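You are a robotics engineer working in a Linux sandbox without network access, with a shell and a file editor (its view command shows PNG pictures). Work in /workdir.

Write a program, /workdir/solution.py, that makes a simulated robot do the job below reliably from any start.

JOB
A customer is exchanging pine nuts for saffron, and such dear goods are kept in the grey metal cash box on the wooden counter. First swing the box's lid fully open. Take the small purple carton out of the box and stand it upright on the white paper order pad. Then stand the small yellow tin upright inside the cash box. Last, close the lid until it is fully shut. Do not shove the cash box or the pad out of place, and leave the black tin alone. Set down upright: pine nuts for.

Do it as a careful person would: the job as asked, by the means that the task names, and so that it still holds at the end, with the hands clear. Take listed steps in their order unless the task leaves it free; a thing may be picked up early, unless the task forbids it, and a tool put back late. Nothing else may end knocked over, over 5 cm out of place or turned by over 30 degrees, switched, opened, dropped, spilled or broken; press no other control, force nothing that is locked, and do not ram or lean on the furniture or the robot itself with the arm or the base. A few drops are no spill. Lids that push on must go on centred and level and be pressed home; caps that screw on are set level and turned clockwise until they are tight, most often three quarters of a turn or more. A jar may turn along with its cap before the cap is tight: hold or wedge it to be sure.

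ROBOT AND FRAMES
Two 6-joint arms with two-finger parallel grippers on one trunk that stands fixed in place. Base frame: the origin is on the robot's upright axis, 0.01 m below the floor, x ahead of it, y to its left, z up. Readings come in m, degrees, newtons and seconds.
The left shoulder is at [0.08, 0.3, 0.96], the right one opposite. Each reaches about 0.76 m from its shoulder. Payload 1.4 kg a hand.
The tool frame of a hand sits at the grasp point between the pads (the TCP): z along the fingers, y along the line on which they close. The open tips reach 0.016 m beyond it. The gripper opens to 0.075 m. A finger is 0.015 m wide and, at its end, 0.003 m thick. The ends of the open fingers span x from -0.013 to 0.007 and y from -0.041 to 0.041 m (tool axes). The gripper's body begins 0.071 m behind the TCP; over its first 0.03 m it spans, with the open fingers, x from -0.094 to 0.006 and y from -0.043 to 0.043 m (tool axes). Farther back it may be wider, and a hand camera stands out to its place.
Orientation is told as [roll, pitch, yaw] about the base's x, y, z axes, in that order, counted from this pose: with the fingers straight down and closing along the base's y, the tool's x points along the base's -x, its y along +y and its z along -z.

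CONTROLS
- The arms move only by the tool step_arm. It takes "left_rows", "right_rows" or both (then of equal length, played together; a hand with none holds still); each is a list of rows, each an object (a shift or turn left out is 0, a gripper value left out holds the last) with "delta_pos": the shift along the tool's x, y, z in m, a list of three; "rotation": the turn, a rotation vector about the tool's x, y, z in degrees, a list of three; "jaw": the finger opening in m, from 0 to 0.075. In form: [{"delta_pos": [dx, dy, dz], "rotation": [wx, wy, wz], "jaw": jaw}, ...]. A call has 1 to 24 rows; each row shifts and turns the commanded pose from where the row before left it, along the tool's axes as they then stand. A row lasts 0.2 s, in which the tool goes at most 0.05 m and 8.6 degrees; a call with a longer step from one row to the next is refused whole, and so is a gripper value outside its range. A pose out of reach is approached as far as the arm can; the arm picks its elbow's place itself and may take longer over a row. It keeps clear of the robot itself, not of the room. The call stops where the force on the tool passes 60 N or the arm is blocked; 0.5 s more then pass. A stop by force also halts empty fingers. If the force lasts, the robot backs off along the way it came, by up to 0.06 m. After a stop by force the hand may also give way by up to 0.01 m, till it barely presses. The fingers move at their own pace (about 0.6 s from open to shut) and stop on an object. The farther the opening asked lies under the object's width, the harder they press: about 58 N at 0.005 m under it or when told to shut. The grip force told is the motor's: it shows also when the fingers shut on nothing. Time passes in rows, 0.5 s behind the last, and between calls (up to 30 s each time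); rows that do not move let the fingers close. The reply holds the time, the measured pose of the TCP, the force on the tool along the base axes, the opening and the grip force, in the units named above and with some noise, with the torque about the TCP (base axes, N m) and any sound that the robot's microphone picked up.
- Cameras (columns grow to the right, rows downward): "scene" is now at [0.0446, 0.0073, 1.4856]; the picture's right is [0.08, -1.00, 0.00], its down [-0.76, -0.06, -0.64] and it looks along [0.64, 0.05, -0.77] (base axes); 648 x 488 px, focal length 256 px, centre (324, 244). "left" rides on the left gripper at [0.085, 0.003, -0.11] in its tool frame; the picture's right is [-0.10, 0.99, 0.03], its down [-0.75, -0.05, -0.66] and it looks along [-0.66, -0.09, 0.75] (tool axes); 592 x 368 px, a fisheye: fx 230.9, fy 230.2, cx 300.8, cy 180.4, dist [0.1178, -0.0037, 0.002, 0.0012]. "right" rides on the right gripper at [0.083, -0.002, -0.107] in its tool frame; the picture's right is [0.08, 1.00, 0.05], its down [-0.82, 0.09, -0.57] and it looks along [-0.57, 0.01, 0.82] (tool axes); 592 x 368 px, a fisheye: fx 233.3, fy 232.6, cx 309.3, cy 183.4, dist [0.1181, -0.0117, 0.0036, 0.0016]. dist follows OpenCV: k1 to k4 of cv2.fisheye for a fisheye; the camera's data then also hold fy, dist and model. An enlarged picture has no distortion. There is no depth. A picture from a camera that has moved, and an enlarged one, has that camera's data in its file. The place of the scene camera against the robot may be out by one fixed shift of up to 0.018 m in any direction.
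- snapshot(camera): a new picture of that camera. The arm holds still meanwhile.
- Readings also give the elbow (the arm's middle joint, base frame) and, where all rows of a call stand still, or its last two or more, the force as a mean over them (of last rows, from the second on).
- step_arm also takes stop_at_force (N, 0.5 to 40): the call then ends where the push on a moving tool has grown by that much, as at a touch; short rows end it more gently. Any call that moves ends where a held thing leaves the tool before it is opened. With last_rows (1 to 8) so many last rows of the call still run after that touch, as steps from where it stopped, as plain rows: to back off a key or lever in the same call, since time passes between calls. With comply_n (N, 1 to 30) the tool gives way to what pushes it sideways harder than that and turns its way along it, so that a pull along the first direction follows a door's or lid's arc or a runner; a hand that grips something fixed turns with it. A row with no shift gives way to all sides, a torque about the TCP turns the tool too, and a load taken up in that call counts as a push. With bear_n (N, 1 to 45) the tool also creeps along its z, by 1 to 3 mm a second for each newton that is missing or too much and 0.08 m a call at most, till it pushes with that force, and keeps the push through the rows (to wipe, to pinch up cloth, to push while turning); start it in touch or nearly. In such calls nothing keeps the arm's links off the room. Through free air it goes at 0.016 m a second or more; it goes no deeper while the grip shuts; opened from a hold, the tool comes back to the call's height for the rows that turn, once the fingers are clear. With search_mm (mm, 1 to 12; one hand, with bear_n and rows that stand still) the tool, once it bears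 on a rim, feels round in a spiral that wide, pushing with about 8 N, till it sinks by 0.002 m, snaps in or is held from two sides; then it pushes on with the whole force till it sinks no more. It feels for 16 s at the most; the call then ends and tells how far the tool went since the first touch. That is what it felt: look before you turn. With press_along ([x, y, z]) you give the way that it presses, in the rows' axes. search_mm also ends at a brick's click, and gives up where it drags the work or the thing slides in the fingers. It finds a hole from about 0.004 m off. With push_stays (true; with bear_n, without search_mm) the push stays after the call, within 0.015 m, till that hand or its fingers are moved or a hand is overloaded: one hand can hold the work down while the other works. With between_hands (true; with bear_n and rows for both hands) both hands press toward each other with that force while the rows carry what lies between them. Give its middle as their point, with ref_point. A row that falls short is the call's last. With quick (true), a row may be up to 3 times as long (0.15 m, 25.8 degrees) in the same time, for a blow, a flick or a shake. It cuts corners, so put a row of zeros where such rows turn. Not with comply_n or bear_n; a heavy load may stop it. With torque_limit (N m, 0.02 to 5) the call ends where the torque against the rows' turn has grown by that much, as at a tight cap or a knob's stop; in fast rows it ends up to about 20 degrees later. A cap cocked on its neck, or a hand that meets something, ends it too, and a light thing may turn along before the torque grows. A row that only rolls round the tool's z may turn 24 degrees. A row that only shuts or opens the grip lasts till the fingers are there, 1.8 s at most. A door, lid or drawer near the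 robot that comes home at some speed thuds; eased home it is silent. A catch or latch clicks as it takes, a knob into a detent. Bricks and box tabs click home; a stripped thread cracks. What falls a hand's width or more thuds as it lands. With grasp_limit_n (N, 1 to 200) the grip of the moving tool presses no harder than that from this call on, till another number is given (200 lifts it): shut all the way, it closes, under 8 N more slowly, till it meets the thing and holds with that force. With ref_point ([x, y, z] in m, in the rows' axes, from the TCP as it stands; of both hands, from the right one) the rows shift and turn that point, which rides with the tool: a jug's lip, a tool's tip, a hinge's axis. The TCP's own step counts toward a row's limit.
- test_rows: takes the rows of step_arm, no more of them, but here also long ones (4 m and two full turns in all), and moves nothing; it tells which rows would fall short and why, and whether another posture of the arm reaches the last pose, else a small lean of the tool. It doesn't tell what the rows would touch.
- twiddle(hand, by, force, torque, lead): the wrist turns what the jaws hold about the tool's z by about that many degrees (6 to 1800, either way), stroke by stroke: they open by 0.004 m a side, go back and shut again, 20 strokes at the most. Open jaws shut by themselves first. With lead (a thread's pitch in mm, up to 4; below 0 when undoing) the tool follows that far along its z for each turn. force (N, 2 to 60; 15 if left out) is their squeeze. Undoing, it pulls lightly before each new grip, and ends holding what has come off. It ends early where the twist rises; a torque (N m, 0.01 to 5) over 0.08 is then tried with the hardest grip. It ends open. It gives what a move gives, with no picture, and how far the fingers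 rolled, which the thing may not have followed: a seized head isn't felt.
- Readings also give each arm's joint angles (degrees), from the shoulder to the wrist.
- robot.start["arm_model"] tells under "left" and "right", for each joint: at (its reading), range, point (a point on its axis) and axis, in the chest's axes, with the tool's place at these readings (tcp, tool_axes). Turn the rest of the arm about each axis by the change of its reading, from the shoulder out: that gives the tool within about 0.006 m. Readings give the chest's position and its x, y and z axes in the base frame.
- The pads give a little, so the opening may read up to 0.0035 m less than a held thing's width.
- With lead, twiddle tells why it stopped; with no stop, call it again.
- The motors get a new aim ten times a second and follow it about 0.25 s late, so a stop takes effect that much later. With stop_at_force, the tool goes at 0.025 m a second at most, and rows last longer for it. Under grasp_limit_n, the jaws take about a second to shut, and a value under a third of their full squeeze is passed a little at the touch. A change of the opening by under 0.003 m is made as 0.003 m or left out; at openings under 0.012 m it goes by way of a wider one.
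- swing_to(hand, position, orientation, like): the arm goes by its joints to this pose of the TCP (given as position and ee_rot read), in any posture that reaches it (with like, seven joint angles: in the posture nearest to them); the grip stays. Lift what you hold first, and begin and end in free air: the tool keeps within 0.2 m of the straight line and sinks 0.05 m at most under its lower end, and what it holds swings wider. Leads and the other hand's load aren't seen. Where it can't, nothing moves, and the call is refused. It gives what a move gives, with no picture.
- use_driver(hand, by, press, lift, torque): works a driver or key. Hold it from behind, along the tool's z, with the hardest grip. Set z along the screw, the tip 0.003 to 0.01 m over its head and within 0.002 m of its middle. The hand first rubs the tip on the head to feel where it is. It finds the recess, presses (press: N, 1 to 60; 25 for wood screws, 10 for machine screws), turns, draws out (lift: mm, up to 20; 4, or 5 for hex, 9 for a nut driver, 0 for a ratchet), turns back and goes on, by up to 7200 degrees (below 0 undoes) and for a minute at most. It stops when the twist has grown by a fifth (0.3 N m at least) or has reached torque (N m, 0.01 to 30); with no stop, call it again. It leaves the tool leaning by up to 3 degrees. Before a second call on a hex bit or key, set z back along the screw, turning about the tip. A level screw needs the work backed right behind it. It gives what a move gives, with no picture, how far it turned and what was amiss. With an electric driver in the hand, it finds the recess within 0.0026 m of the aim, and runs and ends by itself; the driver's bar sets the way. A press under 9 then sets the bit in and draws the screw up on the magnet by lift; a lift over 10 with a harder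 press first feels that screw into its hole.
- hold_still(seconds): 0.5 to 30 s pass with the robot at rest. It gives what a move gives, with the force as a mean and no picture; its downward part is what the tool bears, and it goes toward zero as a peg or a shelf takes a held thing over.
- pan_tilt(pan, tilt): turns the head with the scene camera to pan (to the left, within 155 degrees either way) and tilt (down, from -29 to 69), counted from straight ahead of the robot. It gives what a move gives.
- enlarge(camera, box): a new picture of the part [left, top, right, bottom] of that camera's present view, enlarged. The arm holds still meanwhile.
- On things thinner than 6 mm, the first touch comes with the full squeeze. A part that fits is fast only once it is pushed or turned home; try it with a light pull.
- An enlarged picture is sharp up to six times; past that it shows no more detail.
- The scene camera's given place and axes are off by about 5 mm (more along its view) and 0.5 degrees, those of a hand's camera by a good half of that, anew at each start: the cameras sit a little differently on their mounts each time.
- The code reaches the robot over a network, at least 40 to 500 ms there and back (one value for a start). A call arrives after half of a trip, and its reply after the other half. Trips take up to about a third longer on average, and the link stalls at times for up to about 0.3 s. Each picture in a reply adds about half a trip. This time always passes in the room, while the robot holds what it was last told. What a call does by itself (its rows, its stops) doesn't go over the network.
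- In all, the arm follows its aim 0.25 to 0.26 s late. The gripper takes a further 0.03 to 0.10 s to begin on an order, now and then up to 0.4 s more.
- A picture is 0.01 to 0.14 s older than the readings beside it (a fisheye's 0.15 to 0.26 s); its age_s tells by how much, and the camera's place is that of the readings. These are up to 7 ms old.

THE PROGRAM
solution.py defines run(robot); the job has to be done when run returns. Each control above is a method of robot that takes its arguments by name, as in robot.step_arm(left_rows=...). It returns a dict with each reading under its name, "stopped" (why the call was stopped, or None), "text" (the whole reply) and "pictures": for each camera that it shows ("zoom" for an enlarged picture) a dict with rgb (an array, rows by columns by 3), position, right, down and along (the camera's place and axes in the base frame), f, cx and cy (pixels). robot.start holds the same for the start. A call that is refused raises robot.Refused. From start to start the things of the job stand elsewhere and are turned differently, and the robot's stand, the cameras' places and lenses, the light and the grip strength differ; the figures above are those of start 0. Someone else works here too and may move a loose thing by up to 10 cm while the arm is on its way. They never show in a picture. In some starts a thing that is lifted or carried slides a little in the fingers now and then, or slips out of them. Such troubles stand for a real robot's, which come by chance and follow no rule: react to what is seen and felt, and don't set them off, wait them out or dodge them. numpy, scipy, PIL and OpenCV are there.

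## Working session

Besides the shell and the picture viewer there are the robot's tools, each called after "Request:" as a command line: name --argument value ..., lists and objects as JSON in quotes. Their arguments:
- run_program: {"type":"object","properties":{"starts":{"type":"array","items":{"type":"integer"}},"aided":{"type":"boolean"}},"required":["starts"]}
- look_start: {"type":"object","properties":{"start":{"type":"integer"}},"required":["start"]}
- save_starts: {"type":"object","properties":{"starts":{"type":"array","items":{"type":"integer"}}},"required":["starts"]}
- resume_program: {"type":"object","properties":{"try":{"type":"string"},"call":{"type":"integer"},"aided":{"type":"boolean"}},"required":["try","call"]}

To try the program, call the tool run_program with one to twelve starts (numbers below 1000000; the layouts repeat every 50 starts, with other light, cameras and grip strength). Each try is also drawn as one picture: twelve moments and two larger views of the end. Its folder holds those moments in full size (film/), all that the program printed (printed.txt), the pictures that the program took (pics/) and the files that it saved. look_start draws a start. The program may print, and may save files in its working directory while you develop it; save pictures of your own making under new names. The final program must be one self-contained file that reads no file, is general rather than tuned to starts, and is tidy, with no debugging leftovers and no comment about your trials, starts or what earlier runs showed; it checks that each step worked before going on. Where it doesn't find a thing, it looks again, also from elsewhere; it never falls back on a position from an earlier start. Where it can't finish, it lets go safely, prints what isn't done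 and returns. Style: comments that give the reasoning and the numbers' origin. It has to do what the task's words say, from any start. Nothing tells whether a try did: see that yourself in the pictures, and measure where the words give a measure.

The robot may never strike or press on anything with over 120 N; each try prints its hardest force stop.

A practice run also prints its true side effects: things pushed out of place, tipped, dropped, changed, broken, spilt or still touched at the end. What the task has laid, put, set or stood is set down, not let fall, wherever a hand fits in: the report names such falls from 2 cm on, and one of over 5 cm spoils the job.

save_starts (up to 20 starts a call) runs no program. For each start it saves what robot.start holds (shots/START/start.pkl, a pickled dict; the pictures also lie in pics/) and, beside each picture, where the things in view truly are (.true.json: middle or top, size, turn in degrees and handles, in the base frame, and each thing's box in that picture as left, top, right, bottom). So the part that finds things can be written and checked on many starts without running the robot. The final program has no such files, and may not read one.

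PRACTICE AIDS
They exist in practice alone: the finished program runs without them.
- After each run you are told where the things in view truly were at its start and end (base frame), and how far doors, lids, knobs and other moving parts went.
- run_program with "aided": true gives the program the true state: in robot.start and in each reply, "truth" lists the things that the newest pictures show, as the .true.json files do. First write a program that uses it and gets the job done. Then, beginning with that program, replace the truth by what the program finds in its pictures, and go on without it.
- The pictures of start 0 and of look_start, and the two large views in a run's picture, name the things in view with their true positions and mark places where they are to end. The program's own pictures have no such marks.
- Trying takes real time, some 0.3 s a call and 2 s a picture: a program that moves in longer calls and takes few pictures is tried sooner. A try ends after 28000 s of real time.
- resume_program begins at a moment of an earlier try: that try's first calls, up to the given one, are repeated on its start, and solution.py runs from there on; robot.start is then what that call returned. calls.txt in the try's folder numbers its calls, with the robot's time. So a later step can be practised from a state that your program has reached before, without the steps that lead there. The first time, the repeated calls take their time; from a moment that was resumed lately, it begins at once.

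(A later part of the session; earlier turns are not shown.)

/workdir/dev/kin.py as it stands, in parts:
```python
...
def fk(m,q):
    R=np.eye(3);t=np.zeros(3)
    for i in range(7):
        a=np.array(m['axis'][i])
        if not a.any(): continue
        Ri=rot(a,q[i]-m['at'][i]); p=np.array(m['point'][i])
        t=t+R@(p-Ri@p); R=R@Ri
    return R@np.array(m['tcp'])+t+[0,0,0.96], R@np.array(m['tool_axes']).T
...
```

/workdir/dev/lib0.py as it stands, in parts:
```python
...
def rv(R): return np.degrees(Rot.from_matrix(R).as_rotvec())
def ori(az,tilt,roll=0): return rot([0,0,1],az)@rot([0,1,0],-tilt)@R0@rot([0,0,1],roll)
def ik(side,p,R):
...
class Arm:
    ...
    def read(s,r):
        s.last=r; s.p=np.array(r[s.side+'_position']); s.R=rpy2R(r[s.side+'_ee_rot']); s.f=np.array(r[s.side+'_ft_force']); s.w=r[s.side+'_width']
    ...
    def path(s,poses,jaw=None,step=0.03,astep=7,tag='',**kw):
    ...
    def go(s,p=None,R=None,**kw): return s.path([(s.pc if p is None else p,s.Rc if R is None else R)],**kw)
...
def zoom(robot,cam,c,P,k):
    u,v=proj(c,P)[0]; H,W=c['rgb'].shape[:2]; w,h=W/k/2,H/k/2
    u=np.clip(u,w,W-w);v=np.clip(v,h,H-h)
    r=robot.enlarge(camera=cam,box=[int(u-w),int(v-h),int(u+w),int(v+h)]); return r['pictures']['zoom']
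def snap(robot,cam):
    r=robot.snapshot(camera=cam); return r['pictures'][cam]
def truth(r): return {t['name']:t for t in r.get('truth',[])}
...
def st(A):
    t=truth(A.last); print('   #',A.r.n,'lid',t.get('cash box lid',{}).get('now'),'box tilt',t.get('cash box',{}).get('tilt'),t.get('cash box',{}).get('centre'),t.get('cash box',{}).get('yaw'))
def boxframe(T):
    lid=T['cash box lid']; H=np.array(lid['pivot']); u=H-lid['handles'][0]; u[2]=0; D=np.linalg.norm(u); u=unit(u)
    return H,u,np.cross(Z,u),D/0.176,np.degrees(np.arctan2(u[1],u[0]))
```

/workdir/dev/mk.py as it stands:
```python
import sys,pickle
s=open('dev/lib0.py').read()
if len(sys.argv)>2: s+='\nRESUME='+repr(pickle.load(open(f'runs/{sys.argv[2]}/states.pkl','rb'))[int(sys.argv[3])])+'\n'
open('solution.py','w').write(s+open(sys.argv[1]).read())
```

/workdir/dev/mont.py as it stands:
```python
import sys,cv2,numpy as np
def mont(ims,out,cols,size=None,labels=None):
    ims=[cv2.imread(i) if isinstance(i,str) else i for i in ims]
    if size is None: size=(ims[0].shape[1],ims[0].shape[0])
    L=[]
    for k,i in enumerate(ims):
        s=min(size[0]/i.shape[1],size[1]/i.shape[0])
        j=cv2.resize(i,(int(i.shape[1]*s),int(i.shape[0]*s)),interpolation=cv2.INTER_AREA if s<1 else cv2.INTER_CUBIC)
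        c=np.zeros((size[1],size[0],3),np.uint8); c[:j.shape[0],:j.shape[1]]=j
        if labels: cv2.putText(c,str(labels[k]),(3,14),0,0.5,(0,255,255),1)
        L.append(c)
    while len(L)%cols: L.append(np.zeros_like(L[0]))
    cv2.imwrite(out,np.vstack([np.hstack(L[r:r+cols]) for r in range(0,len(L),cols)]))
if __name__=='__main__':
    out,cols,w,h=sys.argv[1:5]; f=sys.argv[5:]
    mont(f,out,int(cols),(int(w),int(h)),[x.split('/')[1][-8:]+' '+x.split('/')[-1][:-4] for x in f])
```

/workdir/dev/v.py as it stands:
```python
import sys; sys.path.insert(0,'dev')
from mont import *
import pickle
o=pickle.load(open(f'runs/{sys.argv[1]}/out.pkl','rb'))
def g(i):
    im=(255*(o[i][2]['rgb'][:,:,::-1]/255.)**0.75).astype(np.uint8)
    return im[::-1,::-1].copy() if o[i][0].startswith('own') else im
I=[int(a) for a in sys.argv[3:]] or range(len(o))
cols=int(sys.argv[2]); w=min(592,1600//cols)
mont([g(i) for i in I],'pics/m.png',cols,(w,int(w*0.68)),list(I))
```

View /workdir/pics/m.png

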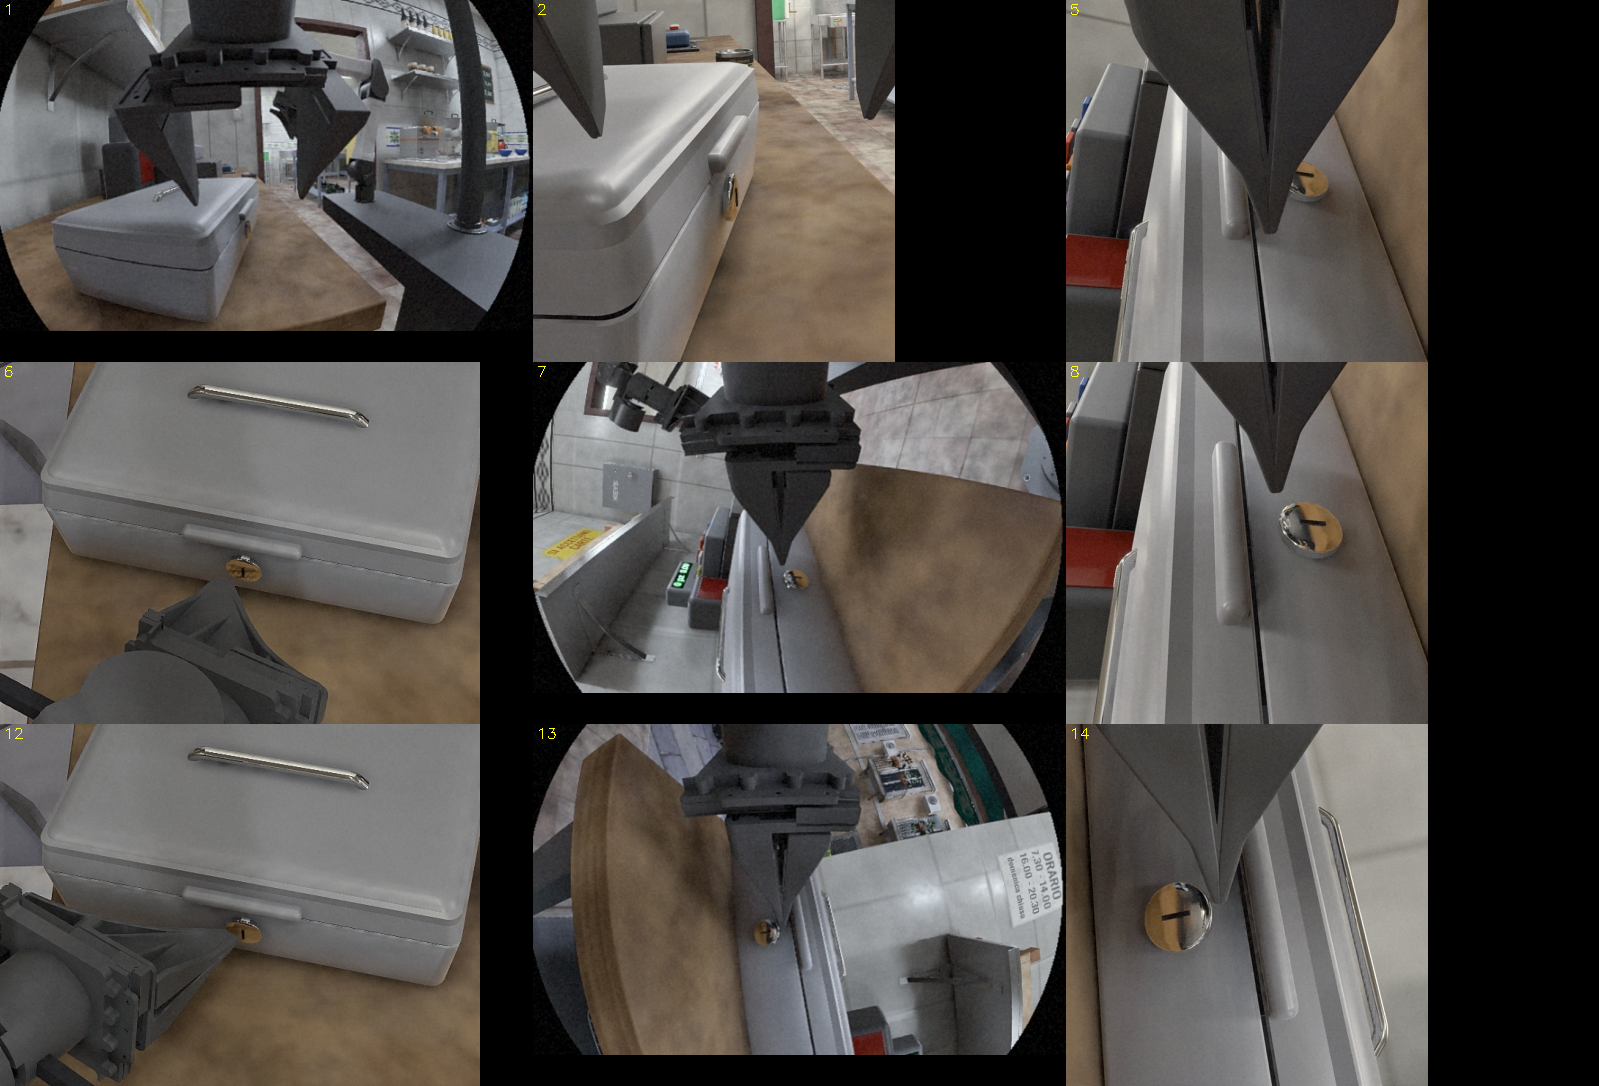

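```bash
cd /workdir && cat > dev/p5.py <<'E'
def main(robot,L,R,out):
    T=truth(robot.start); H,u,v,k,az=boxframe(T)
    c=snap(robot,'scene'); gap=H-0.167*k*u-0.004*Z
    def pic():
        out.append(('hand',L.last,zoom(robot,'scene',c,gap,6)))
        h=snap(robot,'left'); out.append(('ownz',L.last,zoom(robot,'left',h,gap,4)))
    for i in range(4):
        L.go(L.pc+0.007*u-0.0003*Z,step=0.004); st(L)
    pic()
    for j in (0.013,0.017,0.022,0.03,0.04):
        L.path([(L.pc+0.0015*Z,L.Rc)]*3,jaw=j); st(L)
        if j in(0.013,0.022,0.04): pic()
    L.go(L.pc-0.03*u); st(L)
    L.read(robot.hold_still(seconds=3)); st(L); pic()
E
python3 dev/mk.py dev/p5.py 011_start0 28
```

```text
(no output)
```

Request:
resume_program --try "runs/011_start0" --call 28 --aided true

```text
start 0: the program ran to its end; ended at 40 s after 27 calls; force stops 0; side effects: the hand isn't clear of cash box lid; picture: runs/012_start0/film.png
truly, at the start (base frame, m): cash box lid middle [0.509, 0.063, 0.988], turned to -0.0 degrees (shut 0.0, open 105.0); saffron carton middle [0.491, 0.065, 0.944], turned 82.0 degrees; order pad middle [0.626, -0.152, 0.914], turned 174.0 degrees; pine nut tin middle [0.506, -0.137, 0.939], turned -167.0 degrees; pepper tin middle [0.435, -0.318, 0.939], turned 79.0 degrees; cash box middle [0.511, 0.063, 0.937], turned -98.0 degrees; cash register void key middle [0.656, -0.343, 1.078], slid to -0.0 (shut 0.0, open 0.004); cash register drawer release key middle [0.662, -0.395, 1.078], slid to -0.0 (shut 0.0, open 0.004); cash register drawer middle [0.683, -0.491, 0.944], slid to 0.0 (shut 0.0, open 0.24); cash register bag key middle [0.706, -0.337, 1.078], slid to -0.0 (shut 0.0, open 0.004)
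truly, at the end (base frame, m): cash box lid middle [0.517, 0.058, 0.988], turned to -0.0 degrees (shut 0.0, open 105.0); saffron carton middle [0.499, 0.06, 0.944], turned 84.0 degrees; order pad middle [0.626, -0.152, 0.914], turned 174.0 degrees; pine nut tin middle [0.506, -0.137, 0.939], turned -167.0 degrees; cash box middle [0.52, 0.058, 0.937], turned -96.0 degrees; pepper tin middle [0.435, -0.318, 0.939], turned 79.0 degrees; cash register void key middle [0.656, -0.343, 1.078], slid to -0.0 (shut 0.0, open 0.004); cash register drawer release key middle [0.662, -0.395, 1.078], slid to -0.0 (shut 0.0, open 0.004); cash register bag key middle [0.706, -0.337, 1.078], slid to -0.0 (shut 0.0, open 0.004); cash register juice key middle [0.712, -0.388, 1.078], slid to -0.0 (shut 0.0, open 0.004); cash register total key middle [0.675, -0.498, 1.078], slid to -0.0 (shut 0.0, open 0.004)
truly, parts that move: cash box lid turns from 0 (shut) to 105 (open) degrees: -0 at the start, -0 to -0 on the way, -0 at the end; cash register void key slides from 0 (shut) to 4 (open) mm: -0 at the start, -0 to -0 on the way, -0 at the end; cash register drawer release key slides from 0 (shut) to 4 (open) mm: -0 at the start, -0 to -0 on the way, -0 at the end; cash register drawer slides from 0 (shut) to 240 (open) mm: 0 at the start, 0 to 0 on the way, 0 at the end; cash register bag key slides from 0 (shut) to 4 (open) mm: -0 at the start, -0 to -0 on the way, -0 at the end; cash register juice key slides from 0 (shut) to 4 (open) mm: -0 at the start, -0 to -0 on the way, -0 at the end; cash register total key slides from 0 (shut) to 4 (open) mm: -0 at the start, -0 to -0 on the way, -0 at the end
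 l t 25.5 p [0.4025 0.0847 0.9614] err [-3.2  1.4 -3.4] [0.6 0.8 0.1] F [-3.4  0.9  2.1] w 0.0 44.6 []
   # 30 lid -0.0 box tilt 0 [0.511, 0.063, 0.937] -98.0
 l t 26.4 p [0.4101 0.0825 0.9624] err [-2.5  0.2 -2.1] [0.5 0.6 0.2] F [-3.   1.5  0.6] w 0.0 44.4 []
   # 31 lid -0.0 box tilt 0 [0.511, 0.063, 0.937] -98.0
 l t 27.4 p [0.4128 0.0814 0.9614] err [-6.7  0.1 -2.8] [-0.   0.6 -0.6] F [-9.1  5.   3. ] w 0.0 44.6 []
   # 32 lid -0.0 box tilt 0 [0.512, 0.062, 0.937] -98.0
 l t 28.4 p [0.4183 0.0765 0.9615] err [-8.2 -3.9 -2.4] [-0.3  0.7 -1.7] F [-8.4  3.5  2.7] w 0.0 44.5 []
   # 33 lid -0.0 box tilt 0 [0.518, 0.058, 0.937] -96.0
 l t 29.8 p [0.4167 0.0772 0.9555] err [-9.8 -3.2 -9.9] [ 0.4  2.2 -1.7] F [-7.   1.7 -0.9] w 0.013 0.1 []
   # 37 lid -0.0 box tilt 0 [0.518, 0.058, 0.937] -96.0
 l t 31.2 p [0.4163 0.0772 0.954 ] err [-10.2  -3.2 -12.9] [ 0.6  2.4 -1.7] F [-5.4  1.9 -2.1] w 0.0168 0.1 []
   # 41 lid -0.0 box tilt 0 [0.519, 0.058, 0.937] -96.0
 l t 32.3 p [0.4159 0.0773 0.9523] err [-10.6  -3.1 -16.1] [ 0.8  2.8 -1.7] F [-5.3  2.  -2.6] w 0.0217 0.0 []
   # 42 lid -0.0 box tilt 0 [0.519, 0.058, 0.937] -96.0
 l t 33.8 p [0.4152 0.0779 0.9493] err [-11.3  -2.5 -20.6] [ 1.2  3.7 -1.8] F [-2.9 -0.7 -3.5] w 0.0295 0.0 []
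   # 46 lid -0.0 box tilt 0 [0.519, 0.058, 0.937] -96.0
 l t 34.9 p [0.4135 0.0786 0.9451] err [-13.   -1.8 -26.3] [ 1.8  4.7 -1.7] F [-2.  -0.6 -3.9] w 0.0395 0.0 []
   # 47 lid -0.0 box tilt 0 [0.52, 0.058, 0.937] -96.0
 l t 36.1 p [0.398  0.0855 0.9696] err [ 1.2  0.9 -1.8] [0.5 0.6 0.2] F [ 6.3 -0.5 -2. ] w 0.0395 0.1 []
   # 51 lid -0.0 box tilt 0 [0.52, 0.058, 0.937] -96.0
   # 52 lid -0.0 box tilt 0 [0.52, 0.058, 0.937] -96.0
calls 55
```

```bash
cd /workdir; python3 dev/v.py 012_start0 4 0 2 4 6 1 3 5 7
```

```text
(no output)
```

View /workdir/pics/m.png

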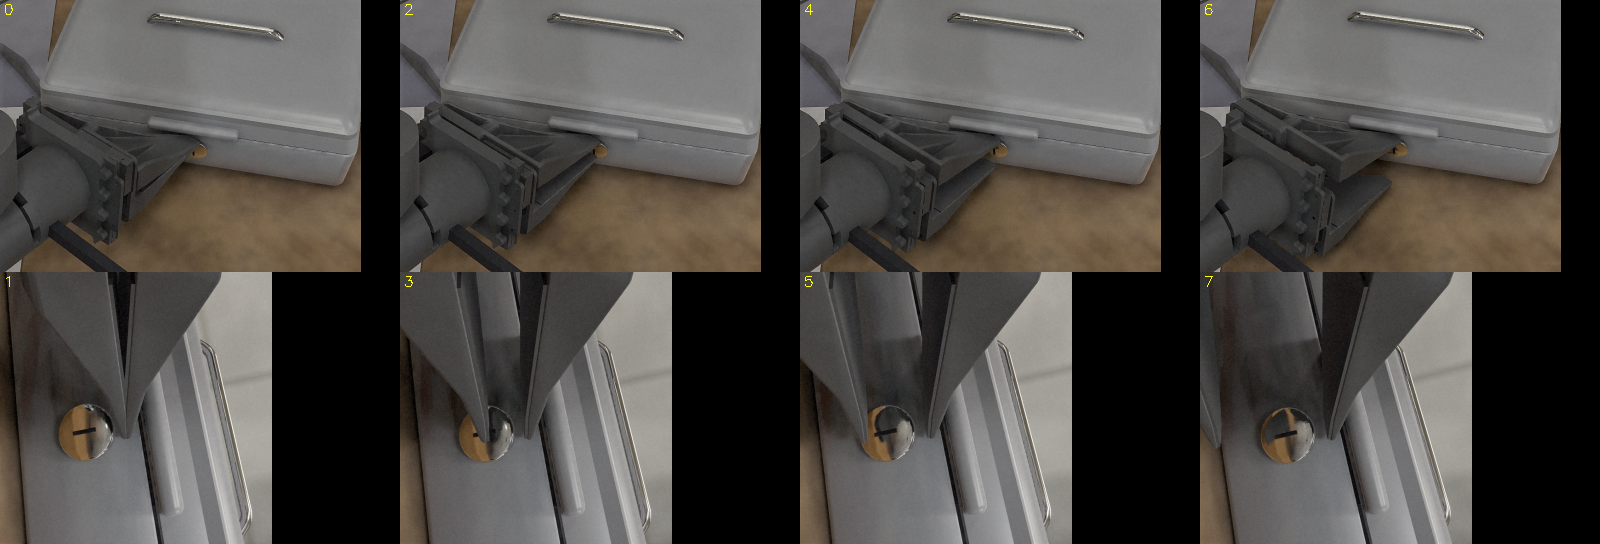

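```bash
cd /workdir && cat > dev/p5.py <<'E'
def main(robot,L,R,out):
    T=truth(robot.start); H,u,v,k,az=boxframe(T)
    c=snap(robot,'scene'); gap=H-0.167*k*u-0.004*Z
    def pic():
        out.append(('hand',L.last,zoom(robot,'scene',c,gap,6)))
        h=snap(robot,'left'); out.append(('ownz',L.last,zoom(robot,'left',h,L.p+0.016*L.R[:,2],3)))
    Q=ori(az-8,78,-90)
    L.go(gap-0.02*u-0.016*Q[:,2]+0.025*v-0.004*Z,Q)
    for i in range(3):
        L.go(L.pc+0.006*u,step=0.004); st(L)
    pic()
    for i in range(10):
        L.go(L.pc+0.008*Z+0.0006*u,step=0.003); st(L)
        if i in(2,5,9): pic()
    L.go(L.pc-0.03*u); st(L)
    L.read(robot.hold_still(seconds=3)); st(L)
E
python3 dev/mk.py dev/p5.py 011_start0 28
```

```text
(no output)
```

Request:
resume_program --try "runs/011_start0" --call 28 --aided true

```text
start 0: the program ran to its end; ended at 46 s after 29 calls; force stops 0; side effects: none; picture: runs/013_start0/film.png
truly, at the start (base frame, m): cash box lid middle [0.509, 0.063, 0.988], turned to -0.0 degrees (shut 0.0, open 105.0); saffron carton middle [0.491, 0.065, 0.944], turned 82.0 degrees; order pad middle [0.626, -0.152, 0.914], turned 174.0 degrees; pine nut tin middle [0.506, -0.137, 0.939], turned -167.0 degrees; pepper tin middle [0.435, -0.318, 0.939], turned 79.0 degrees; cash box middle [0.511, 0.063, 0.937], turned -98.0 degrees; cash register void key middle [0.656, -0.343, 1.078], slid to -0.0 (shut 0.0, open 0.004); cash register drawer release key middle [0.662, -0.395, 1.078], slid to -0.0 (shut 0.0, open 0.004); cash register drawer middle [0.683, -0.491, 0.944], slid to 0.0 (shut 0.0, open 0.24); cash register bag key middle [0.706, -0.337, 1.078], slid to -0.0 (shut 0.0, open 0.004)
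truly, at the end (base frame, m): cash box lid middle [0.509, 0.063, 0.988], turned to -0.0 degrees (shut 0.0, open 105.0); order pad middle [0.626, -0.152, 0.914], turned 174.0 degrees; pine nut tin middle [0.506, -0.137, 0.939], turned -167.0 degrees; cash box middle [0.511, 0.062, 0.937], turned -98.0 degrees; pepper tin middle [0.435, -0.318, 0.939], turned 79.0 degrees; cash register void key middle [0.656, -0.343, 1.078], slid to -0.0 (shut 0.0, open 0.004); cash register drawer release key middle [0.662, -0.395, 1.078], slid to -0.0 (shut 0.0, open 0.004); cash register bag key middle [0.706, -0.337, 1.078], slid to -0.0 (shut 0.0, open 0.004); cash register juice key middle [0.712, -0.388, 1.078], slid to -0.0 (shut 0.0, open 0.004); cash register total key middle [0.675, -0.498, 1.078], slid to -0.0 (shut 0.0, open 0.004)
truly, parts that move: cash box lid turns from 0 (shut) to 105 (open) degrees: -0 at the start, -0 to -0 on the way, -0 at the end; cash register void key slides from 0 (shut) to 4 (open) mm: -0 at the start, -0 to -0 on the way, -0 at the end; cash register drawer release key slides from 0 (shut) to 4 (open) mm: -0 at the start, -0 to -0 on the way, -0 at the end; cash register drawer slides from 0 (shut) to 240 (open) mm: 0 at the start, 0 to 0 on the way, 0 at the end; cash register bag key slides from 0 (shut) to 4 (open) mm: -0 at the start, -0 to -0 on the way, -0 at the end; cash register juice key slides from 0 (shut) to 4 (open) mm: -0 at the start, -0 to -0 on the way, -0 at the end; cash register total key slides from 0 (shut) to 4 (open) mm: -0 at the start, -0 to -0 on the way, -0 at the end
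 l t 25.7 p [0.4017 0.1054 0.9627] err [ 1.1 -0.3  2.4] [ 0.  -0.3 -0.1] F [0.5 1.4 3.7] w 0.0 44.6 []
 l t 26.6 p [0.4048 0.1056 0.9581] err [-1.8  0.8 -2.2] [ 0.3  0.3 -0. ] F [-4.4  1.5  2.5] w 0.0 44.8 []
   # 31 lid -0.0 box tilt 0 [0.511, 0.063, 0.937] -98.0
 l t 27.8 p [0.4113 0.1052 0.9568] err [-1.2  1.2 -3.5] [0.3 0.5 0.1] F [-4.6  0.2  2. ] w 0.0 44.7 []
   # 32 lid -0.0 box tilt 0 [0.511, 0.063, 0.937] -98.0
 l t 28.8 p [0.4158 0.1034 0.96  ] err [-2.6  0.3 -0.3] [ 0.   0.1 -0.1] F [-9.   3.4  2.9] w 0.0 44.6 []
   # 33 lid -0.0 box tilt 0 [0.511, 0.063, 0.937] -98.0
 l t 30.2 p [0.4157 0.1037 0.9606] err [-3.3  0.7 -7.7] [ 0.4  0.9 -0.2] F [-2.2  0.1 -3.5] w 0.0 43.8 []
   # 37 lid -0.0 box tilt 0 [0.511, 0.063, 0.937] -98.0
 l t 31.4 p [0.4156 0.1036 0.9623] err [ -4.    0.7 -14. ] [ 0.8  1.8 -0.2] F [-5.2  1.2 -3.5] w 0.0 44.6 []
   # 38 lid -0.0 box tilt 0 [0.511, 0.063, 0.937] -98.0
 l t 32.5 p [0.4148 0.1045 0.9651] err [ -5.4   1.6 -19.2] [ 1.4  2.8 -0.3] F [-0.2 -0.2 -5. ] w 0.0 44.7 []
   # 39 lid -0.0 box tilt 0 [0.511, 0.063, 0.937] -98.0
 l t 33.9 p [0.4139 0.1043 0.9662] err [ -6.9   1.5 -26.1] [ 1.9  4.  -0.4] F [-1.  -0.2 -5. ] w 0.0 44.4 []
   # 43 lid -0.0 box tilt 0 [0.511, 0.063, 0.937] -98.0
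 l t 35.1 p [0.4127 0.1053 0.9677] err [ -8.7   2.6 -32.6] [ 2.5  5.1 -0.5] F [-0.3  0.6 -8.9] w 0.0 44.5 []
   # 44 lid -0.0 box tilt 0 [0.511, 0.063, 0.937] -98.0
 l t 36.2 p [0.4111 0.1048 0.9692] err [-10.9   2.2 -39.1] [ 3.5  6.4 -0.6] F [ 3.5 -2.  -8.5] w 0.0 44.3 []
   # 45 lid 0.0 box tilt 0 [0.511, 0.063, 0.937] -98.0
 l t 37.6 p [0.4149 0.1028 0.9909] err [ -7.7   0.3 -25.4] [ 2.3  4.1 -0.9] F [ 0.5 -0.3 -3.8] w 0.0 44.4 []
   # 49 lid -0.0 box tilt 0 [0.511, 0.062, 0.937] -98.0
 l t 38.8 p [0.4209 0.1007 1.0181] err [-2.3 -1.7 -6.2] [ 0.4  0.4 -0.6] F [ 2.8 -0.9 -3.7] w 0.0 44.5 []
   # 50 lid -0.0 box tilt 0 [0.511, 0.062, 0.937] -98.0
 l t 40.0 p [0.4215 0.1008 1.0243] err [-2.3 -1.5 -8. ] [ 0.5  0.5 -0.5] F [-0.2 -1.1 -2.7] w 0.0 44.4 []
   # 51 lid -0.0 box tilt 0 [0.511, 0.062, 0.937] -98.0
 l t 41.1 p [0.4213 0.1007 1.0321] err [-3.1 -1.6 -8.2] [ 0.5  0.5 -0.5] F [ 1.  -0.6 -3.1] w 0.0 44.4 []
   # 52 lid -0.0 box tilt 0 [0.511, 0.062, 0.937] -98.0
 l t 42.3 p [0.3957 0.1044 1.0428] err [ 1.  -2.1  2.5] [-0.1 -0.5 -0.2] F [ 3.  -0.8  0.3] w 0.0 44.8 []
   # 56 lid -0.0 box tilt 0 [0.511, 0.062, 0.937] -98.0
   # 57 lid -0.0 box tilt 0 [0.511, 0.062, 0.937] -98.0
calls 57
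```

```bash
cd /workdir; python3 dev/v.py 013_start0 4 0 2 4 6 1 3 5 7
```

```text
(no output)
```

View /workdir/pics/m.png

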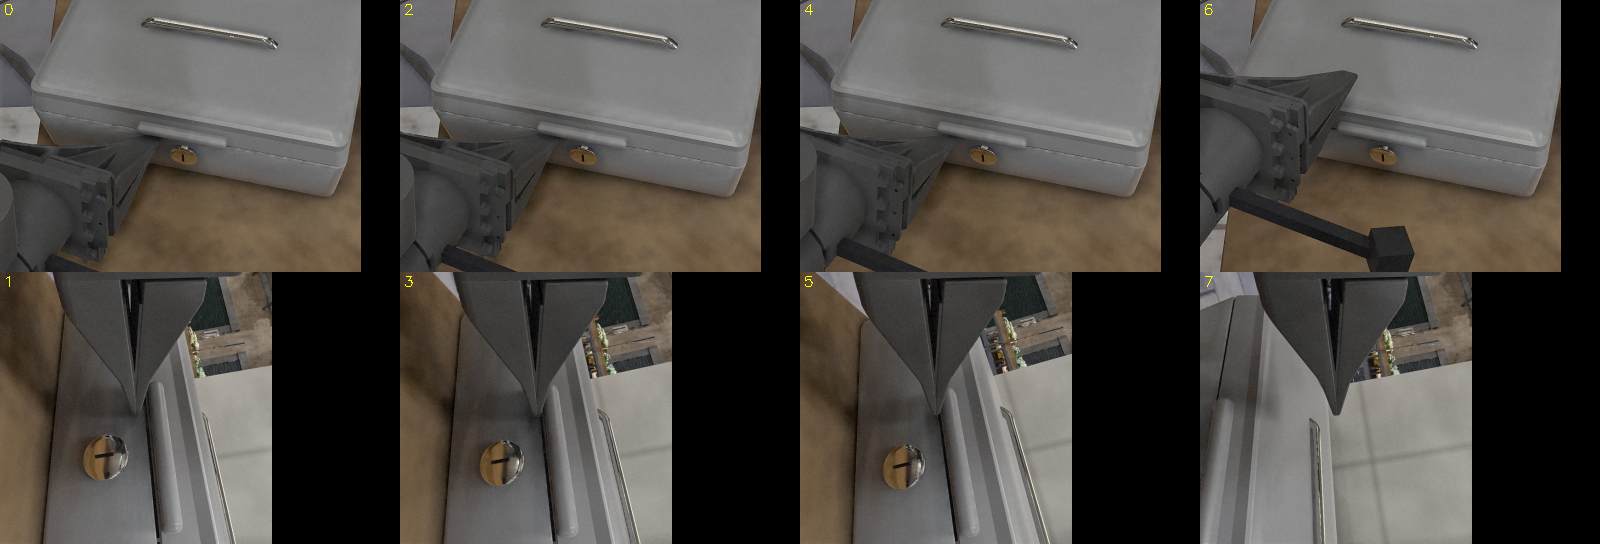

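```bash
cd /workdir && cat > dev/p5.py <<'E'
def main(robot,L,R,out):
    T=truth(robot.start); H,u,v,k,az=boxframe(T)
    c=snap(robot,'scene'); gap=H-0.167*k*u-0.004*Z
    def pic():
        out.append(('hand',L.last,zoom(robot,'scene',c,gap,6)))
        h=snap(robot,'left'); out.append(('ownz',L.last,zoom(robot,'left',h,L.p+0.016*L.R[:,2],5)))
    Q=ori(az-8,72,-90)
    for name,dv,dz in (('lock',0,-0.013),('beside',0.026,-0.013),('gap',0,0.0),('lip',0,0.011),('lidwall',0.06,0.011)):
        H,u,v,k,az=boxframe(truth(L.last)); gap=H-0.167*k*u-0.004*Z
        L.go(gap-0.025*u-0.016*Q[:,2]+dv*v+(dz+0.002)*Z,Q)
        H0=H
        for i in range(6):
            L.go(L.pc+(0.016 if i==0 else 0.005)*u,step=0.003)
            H=boxframe(truth(L.last))[0]
            if (H-H0)@u>0.0015: break
        d=L.p+0.016*L.R[:,2]-H
        print('>>>',name,np.round([d@u,d@v,d[2]],4),np.round((H-H0)@u,4)); pic()
        L.go(L.pc-0.03*u)
E
python3 dev/mk.py dev/p5.py 011_start0 28
```

```text
(no output)
```

Request:
resume_program --try "runs/011_start0" --call 28 --aided true

```text
start 0: the program ran to its end; ended at 64 s after 52 calls; force stops 0; side effects: the hand isn't clear of cash box lid; picture: runs/014_start0/film.png
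truly, at the start (base frame, m): cash box lid middle [0.509, 0.063, 0.988], turned to -0.0 degrees (shut 0.0, open 105.0); saffron carton middle [0.491, 0.065, 0.944], turned 82.0 degrees; order pad middle [0.626, -0.152, 0.914], turned 174.0 degrees; pine nut tin middle [0.506, -0.137, 0.939], turned -167.0 degrees; pepper tin middle [0.435, -0.318, 0.939], turned 79.0 degrees; cash box middle [0.511, 0.063, 0.937], turned -98.0 degrees; cash register void key middle [0.656, -0.343, 1.078], slid to -0.0 (shut 0.0, open 0.004); cash register drawer release key middle [0.662, -0.395, 1.078], slid to -0.0 (shut 0.0, open 0.004); cash register drawer middle [0.683, -0.491, 0.944], slid to 0.0 (shut 0.0, open 0.24); cash register bag key middle [0.706, -0.337, 1.078], slid to -0.0 (shut 0.0, open 0.004)
truly, at the end (base frame, m): cash box lid middle [0.517, 0.062, 0.988], turned to -0.0 degrees (shut 0.0, open 105.0); saffron carton middle [0.499, 0.064, 0.944], turned 82.0 degrees; order pad middle [0.626, -0.152, 0.914], turned 174.0 degrees; pine nut tin middle [0.506, -0.137, 0.939], turned -167.0 degrees; cash box middle [0.519, 0.061, 0.937], turned -98.0 degrees; pepper tin middle [0.435, -0.318, 0.939], turned 79.0 degrees; cash register void key middle [0.656, -0.343, 1.078], slid to -0.0 (shut 0.0, open 0.004); cash register drawer release key middle [0.662, -0.395, 1.078], slid to -0.0 (shut 0.0, open 0.004); cash register bag key middle [0.706, -0.337, 1.078], slid to -0.0 (shut 0.0, open 0.004); cash register juice key middle [0.712, -0.388, 1.078], slid to -0.0 (shut 0.0, open 0.004); cash register total key middle [0.675, -0.498, 1.078], slid to -0.0 (shut 0.0, open 0.004)
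truly, parts that move: cash box lid turns from 0 (shut) to 105 (open) degrees: -0 at the start, -0 to -0 on the way, -0 at the end; cash register void key slides from 0 (shut) to 4 (open) mm: -0 at the start, -0 to -0 on the way, -0 at the end; cash register drawer release key slides from 0 (shut) to 4 (open) mm: -0 at the start, -0 to -0 on the way, -0 at the end; cash register drawer slides from 0 (shut) to 240 (open) mm: 0 at the start, 0 to 0 on the way, 0 at the end; cash register bag key slides from 0 (shut) to 4 (open) mm: -0 at the start, -0 to -0 on the way, -0 at the end; cash register juice key slides from 0 (shut) to 4 (open) mm: -0 at the start, -0 to -0 on the way, -0 at the end; cash register total key slides from 0 (shut) to 4 (open) mm: -0 at the start, -0 to -0 on the way, -0 at the end
93 0.0969 0.9312] err [-17.5  -4.5 -23.7] [ 1.8  4.5 -2.3] F [-9.8  0.3 -2.8] w 0.0 44.1 []
>>> beside [-0.168   0.0186 -0.04  ] 0.0
 l t 42.2 p [0.407  0.106  0.9493] err [-0.1  0.3 -5.6] [ 0.8  1.3 -0.2] F [ 5.8 -1.  -0.9] w 0.0 44.3 []
 l t 43.2 p [0.3908 0.0824 0.9621] err [-1.7  0.9 -5.8] [ 0.6  0.6 -0.1] F [ 0.8  0.2 -4.2] w 0.0 44.3 []
 l t 44.9 p [0.4077 0.0794 0.9668] err [-0.7  0.2 -1.1] [0.1 0.3 0.2] F [-4.3  0.6 -0.4] w 0.0 44.6 []
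 l t 45.9 p [0.4119 0.0787 0.965 ] err [-1.4  0.2 -2.9] [0.3 0.6 0.1] F [-4.7  1.1  0.1] w 0.0 44.5 []
 l t 46.9 p [0.4122 0.075  0.9647] err [-6.1 -2.8 -3.2] [ 0.   0.8 -1.2] F [-8.8  3.5  1.9] w 0.0 44.7 []
 l t 47.8 p [0.4115 0.067  0.9646] err [-11.7 -10.1  -3.3] [-0.5  1.2 -3.2] F [-11.8   2.9   3.1] w 0.0 44.1 []
 l t 48.8 p [0.4157 0.0667 0.9572] err [-12.5  -9.7 -10.7] [ 0.4  2.4 -3.4] F [-8.2  1.6  0.4] w 0.0 44.0 []
>>> gap [-0.1712 -0.0118 -0.0134] 0.0041
 l t 50.0 p [0.4017 0.0767 0.9663] err [ 3.2 -4.  -1.6] [ 0.5  0.6 -0.2] F [ 5.1 -1.4 -1.1] w 0.0 44.8 []
 l t 50.7 p [0.3984 0.0793 0.9762] err [ 1.8 -2.3 -2.7] [ 0.2  0.1 -0.2] F [ 1.8 -0.6 -2.4] w 0.0 44.0 []
 l t 52.5 p [0.4105 0.0789 0.977 ] err [-1.9 -0.3 -1.9] [ 0.   0.4 -0. ] F [-4.4  1.2  0.7] w 0.0 44.4 []
 l t 53.4 p [0.4143 0.0747 0.9795] err [-3.  -3.8  0.6] [-0.4  0.3 -1.1] F [-4.9  2.4  1.1] w 0.0 44.6 []
 l t 54.4 p [0.419  0.0752 0.9793] err [-3.3 -2.6  0.4] [-0.4  0.2 -0.7] F [-8.5  3.5  1.4] w 0.0 44.3 []
 l t 55.4 p [0.4185 0.0682 0.9794] err [-8.7 -8.8  0.5] [-0.7  0.4 -2.4] F [-9.9  3.5  1.6] w 0.0 43.9 []
 l t 56.3 p [0.4201 0.0621 0.9796] err [-12.1 -14.2   0.7] [-1.   0.6 -3.9] F [-11.4   1.7   0.5] w 0.0 44.2 []
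>>> lip [-0.169  -0.0174  0.0096] 0.003
 l t 57.5 p [0.4077 0.078  0.9811] err [ 5.2 -2.7  2.2] [-0.1 -0.3 -0.2] F [ 3.8 -1.4 -1.1] w 0.0 44.8 []
 l t 58.5 p [0.414  0.138  0.9802] err [ 5.9 -1.9  1.3] [-0.2 -0.3  0.3] F [ 4.  -2.3 -0.3] w 0.0 44.5 []
 l t 60.2 p [0.4231 0.1377 0.9763] err [-0.8  0.1 -2.6] [0.  0.5 0.2] F [-3.9 -0.1  0.2] w 0.0 45.0 []
 l t 61.2 p [0.428  0.136  0.9772] err [-0.9 -0.9 -1.7] [0.1 0.6 0.2] F [-3.9  0.   0.4] w 0.0 44.5 []
 l t 62.1 p [0.4277 0.1307 0.975 ] err [-6.1 -5.5 -3.9] [-0.2  1.1 -1.5] F [-7.2  1.4  1.6] w 0.0 44.4 []
 l t 63.1 p [0.4292 0.1277 0.9723] err [-9.6 -7.8 -6.6] [-0.3  1.5 -2.3] F [-10.3   0.9   0.8] w 0.0 44.7 []
>>> lidwall [-0.1715  0.051   0.002 ] 0.0021
 l t 64.3 p [0.414  0.1386 0.9806] err [ 4.9 -1.2  1.7] [-0.1 -0.2 -0.2] F [ 4.1 -0.6 -0.2] w 0.0 44.3 []
calls 80
```

```bash
cd /workdir; head -18 runs/014_start0/printed.txt; python3 dev/v.py 014_start0 5 0 2 4 6 8 1 3 5 7 9
```

```text
 l t 25.7 p [0.3935 0.0819 0.9536] err [ 1.   0.4 -1.3] [ 0.2  0.3 -0.2] F [ 3.   0.6 -3.4] w 0.0 44.6 []
 l t 27.4 p [0.406  0.0813 0.9551] err [-2.4  2.1  0.2] [-0.   0.3  0.1] F [-3.7  0.9  1.8] w 0.0 44.8 []
 l t 28.4 p [0.4121 0.0799 0.953 ] err [-1.2  1.4 -1.9] [0.1 0.6 0.1] F [-3.5 -0.3  0.5] w 0.0 44.7 []
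 l t 29.3 p [0.4138 0.0772 0.9488] err [-4.5 -0.6 -6.1] [ 0.5  1.4 -0.7] F [-6.8  2.6 -0.3] w 0.0 44.6 []
 l t 30.4 p [0.4146 0.0757 0.943 ] err [ -8.6  -1.4 -11.9] [ 1.   2.3 -1.4] F [-5.6  2.7  1.8] w 0.0 44.4 []
 l t 31.4 p [0.4153 0.0736 0.9361] err [-12.9  -2.8 -18.8] [ 1.5  3.2 -2. ] F [-7.6  1.3  0.1] w 0.0 44.3 []
 l t 32.3 p [0.4157 0.0728 0.9317] err [-17.4  -2.9 -23.2] [ 2.   4.  -2.6] F [-10.    2.8  -0.9] w 0.0 44.2 []
>>> lock [-0.1681 -0.0059 -0.0394] 0.0
 l t 33.5 p [0.406 0.079 0.95 ] err [ 2.6 -1.  -4.9] [ 0.6  0.7 -0.2] F [ 5.3 -1.6 -2.2] w 0.0 44.3 []
 l t 34.3 p [0.3974 0.1058 0.9553] err [ 1.2 -1.5  0.4] [-0.1  0.1  0.1] F [ 3.8 -3.1 -0.9] w 0.0 45.0 []
 l t 36.2 p [0.4092 0.106  0.9522] err [-2.9  1.  -2.7] [0.2 0.6 0.2] F [-3.4  0.6  1.2] w 0.0 44.1 []
 l t 37.2 p [0.4157 0.105  0.9535] err [-1.3  0.7 -1.4] [0.1 0.5 0.2] F [-3.2  0.4  0.7] w 0.0 43.9 []
 l t 38.1 p [0.4176 0.1028 0.9483] err [-4.4 -0.8 -6.6] [ 0.4  1.2 -0.5] F [-5.7  0.3  0.4] w 0.0 44.5 []
 l t 39.1 p [0.418  0.1013 0.9427] err [ -8.9  -1.5 -12.2] [ 0.9  2.3 -1. ] F [-7.3  2.8 -0.7] w 0.0 44.0 []
 l t 40.0 p [0.4186 0.0992 0.9381] err [-13.3  -2.9 -16.8] [ 1.3  3.3 -1.6] F [-6.7  1.8 -0.7] w 0.0 45.3 []
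 l t 41.0 p [0.4193 0.0969 0.9312] err [-17.5  -4.5 -23.7] [ 1.8  4.5 -2.3] F [-9.8  0.3 -2.8] w 0.0 44.1 []
>>> beside [-0.168   0.0186 -0.04  ] 0.0
 l t 42.2 p [0.407  0.106  0.9493] err [-0.1  0.3 -5.6] [ 0.8  1.3 -0.2] F [ 5.8 -1.  -0.9] w 0.0 44.3 []
```

View /workdir/pics/m.png

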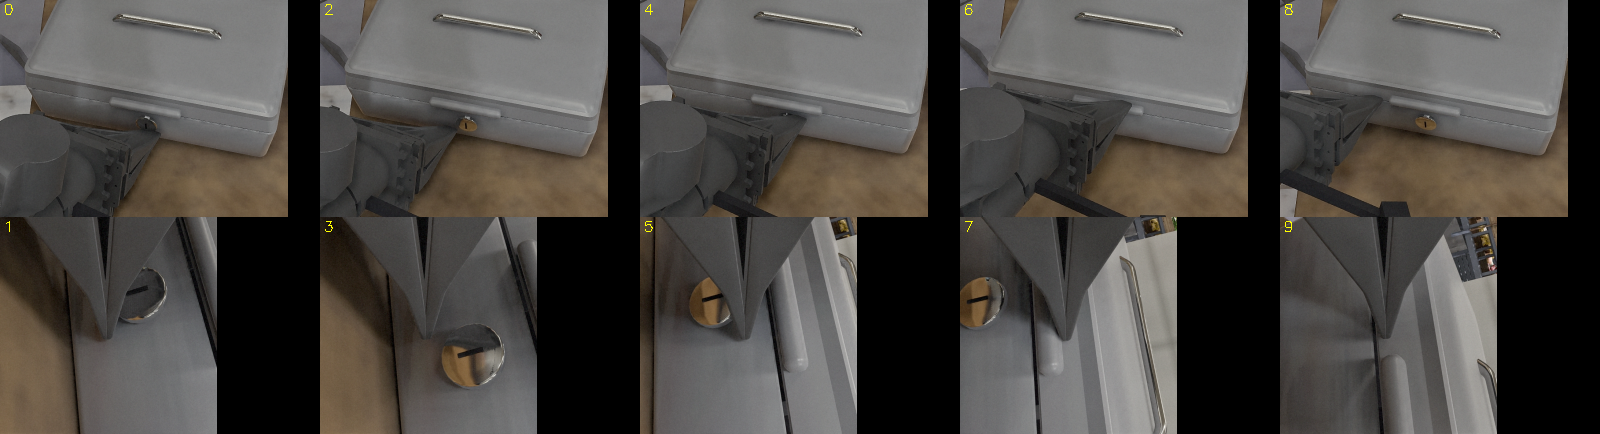

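```bash
cd /workdir && cat > dev/t4.py <<'E'
import sys; sys.path.insert(0,'dev')
from lib0 import *
from kin import fk
import re
m=pickle.load(open('shots/6/start.pkl','rb'))['arm_model']['left']
def jac(q):
    p,R=fk(m,q);J=[]
    for i in (0,1,3,4,5,6):
        d=np.array(q,float);d[i]+=0.01;p1,R1=fk(m,d); J.append(np.r_[p1-p,np.radians(rv(R1@np.linalg.inv(R)))]/np.radians(0.01))
    return np.array(J).T
num=lambda s:np.array([float(x) for x in re.findall(r'-?\d+\.?\d*',s)])
def q7(q): return np.array([-q[0],q[1],0,q[2],q[3],90+q[4],-q[5]])
for run in sys.argv[1:]:
  Ls=open(f'runs/{run}/printed.txt').read().split('\n')
  for i,l in enumerate(Ls):
    if not l.startswith(' l t'): continue
    g=[num(x) for x in re.findall(r'\[([^\]]*)\]',l)]
    p,e,r,F,q=g[:5]; tq=num(re.findall(r'\[([^\]]*)\]',Ls[i+1])[-1]) if 'lid' in Ls[i+1] else np.zeros(3)
    _,R=fk(m,q); Rc=Rot.from_rotvec(-np.radians(r)).as_matrix()@R
    dq=(q7(ik('left',p-e/1000,Rc))-q7(ik('left',p,R)))[[0,1,3,4,5,6]]
    J=jac(q)
    print('dq',np.round(dq,1),'tau',np.round(-J.T@np.r_[F,tq],2),'per N down',np.round(J[2],3))
E
python3 dev/t4.py 010_start6
```

```text
dq [-0.  -0.1  0.1  0.2 -0.2  0. ] tau [-0.42  0.   -0.   -0.    0.13 -0.02] per N down [ 0.    -0.475 -0.361 -0.109 -0.061  0.   ]
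dq [-0.1  0.   1.1  0.6 -0.2 -0. ] tau [ 0.96  1.01  1.67  1.07 -0.24  0.17] per N down [ 0.    -0.48  -0.366 -0.114 -0.06  -0.   ]
dq [-0.1  0.1  0.9  0.1  0.5 -0.5] tau [0.19 1.64 2.26 1.31 0.07 0.14] per N down [ 0.    -0.477 -0.363 -0.111 -0.062  0.   ]
dq [-0.1  0.1  0.9  0.1  0.6 -0.5] tau [ 0.75  1.55  2.18  1.27 -0.11  0.17] per N down [ 0.    -0.477 -0.363 -0.111 -0.062  0.   ]
dq [-0.2  0.  -0.9  1.7  0.2 -0.4] tau [-0.96 -1.87 -2.49 -1.39  0.16 -0.36] per N down [ 0.    -0.476 -0.362 -0.11  -0.062  0.001]
dq [-0.2 -0.5 -1.5  1.4 -0.8 -0.4] tau [-1.11 -2.4  -2.74 -1.28  0.11 -0.21] per N down [-0.    -0.475 -0.358 -0.106 -0.061  0.001]
dq [-0.3 -1.2 -1.8  0.7 -1.6 -0.3] tau [-0.91 -3.32 -3.48 -1.58 -0.07 -0.19] per N down [ 0.    -0.473 -0.352 -0.101 -0.061  0.002]
dq [-0.3 -1.6 -2.1 -1.1 -2.2  0.1] tau [-1.06 -4.47 -4.71 -2.19 -0.04 -0.22] per N down [ 0.    -0.467 -0.344 -0.093 -0.061  0.002]
dq [-0.3 -2.  -2.3 -2.1 -2.7  0.5] tau [-1.22 -4.66 -4.75 -2.19 -0.1  -0.12] per N down [ 0.    -0.465 -0.337 -0.087 -0.06   0.003]
dq [-0.3 -2.5 -2.3 -3.3 -3.1  0.5] tau [-1.15 -5.07 -5.11 -2.43 -0.23 -0.18] per N down [ 0.    -0.462 -0.329 -0.081 -0.061  0.004]
dq [-0.3 -2.3 -2.5 -3.8 -3.6  0.6] tau [-1.1  -4.83 -4.87 -2.41 -0.25 -0.11] per N down [ 0.    -0.461 -0.326 -0.08  -0.06   0.004]
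dq [-0.3 -2.4 -2.4 -3.7 -3.6  0.6] tau [-0.79 -4.75 -4.76 -2.46 -0.38 -0.12] per N down [ 0.    -0.462 -0.322 -0.08  -0.06   0.004]
dq [-0.2 -2.6 -2.3 -3.8 -3.6  0.6] tau [-0.69 -5.52 -5.08 -2.47 -0.49 -0.09] per N down [ 0.    -0.463 -0.317 -0.079 -0.06   0.004]
```

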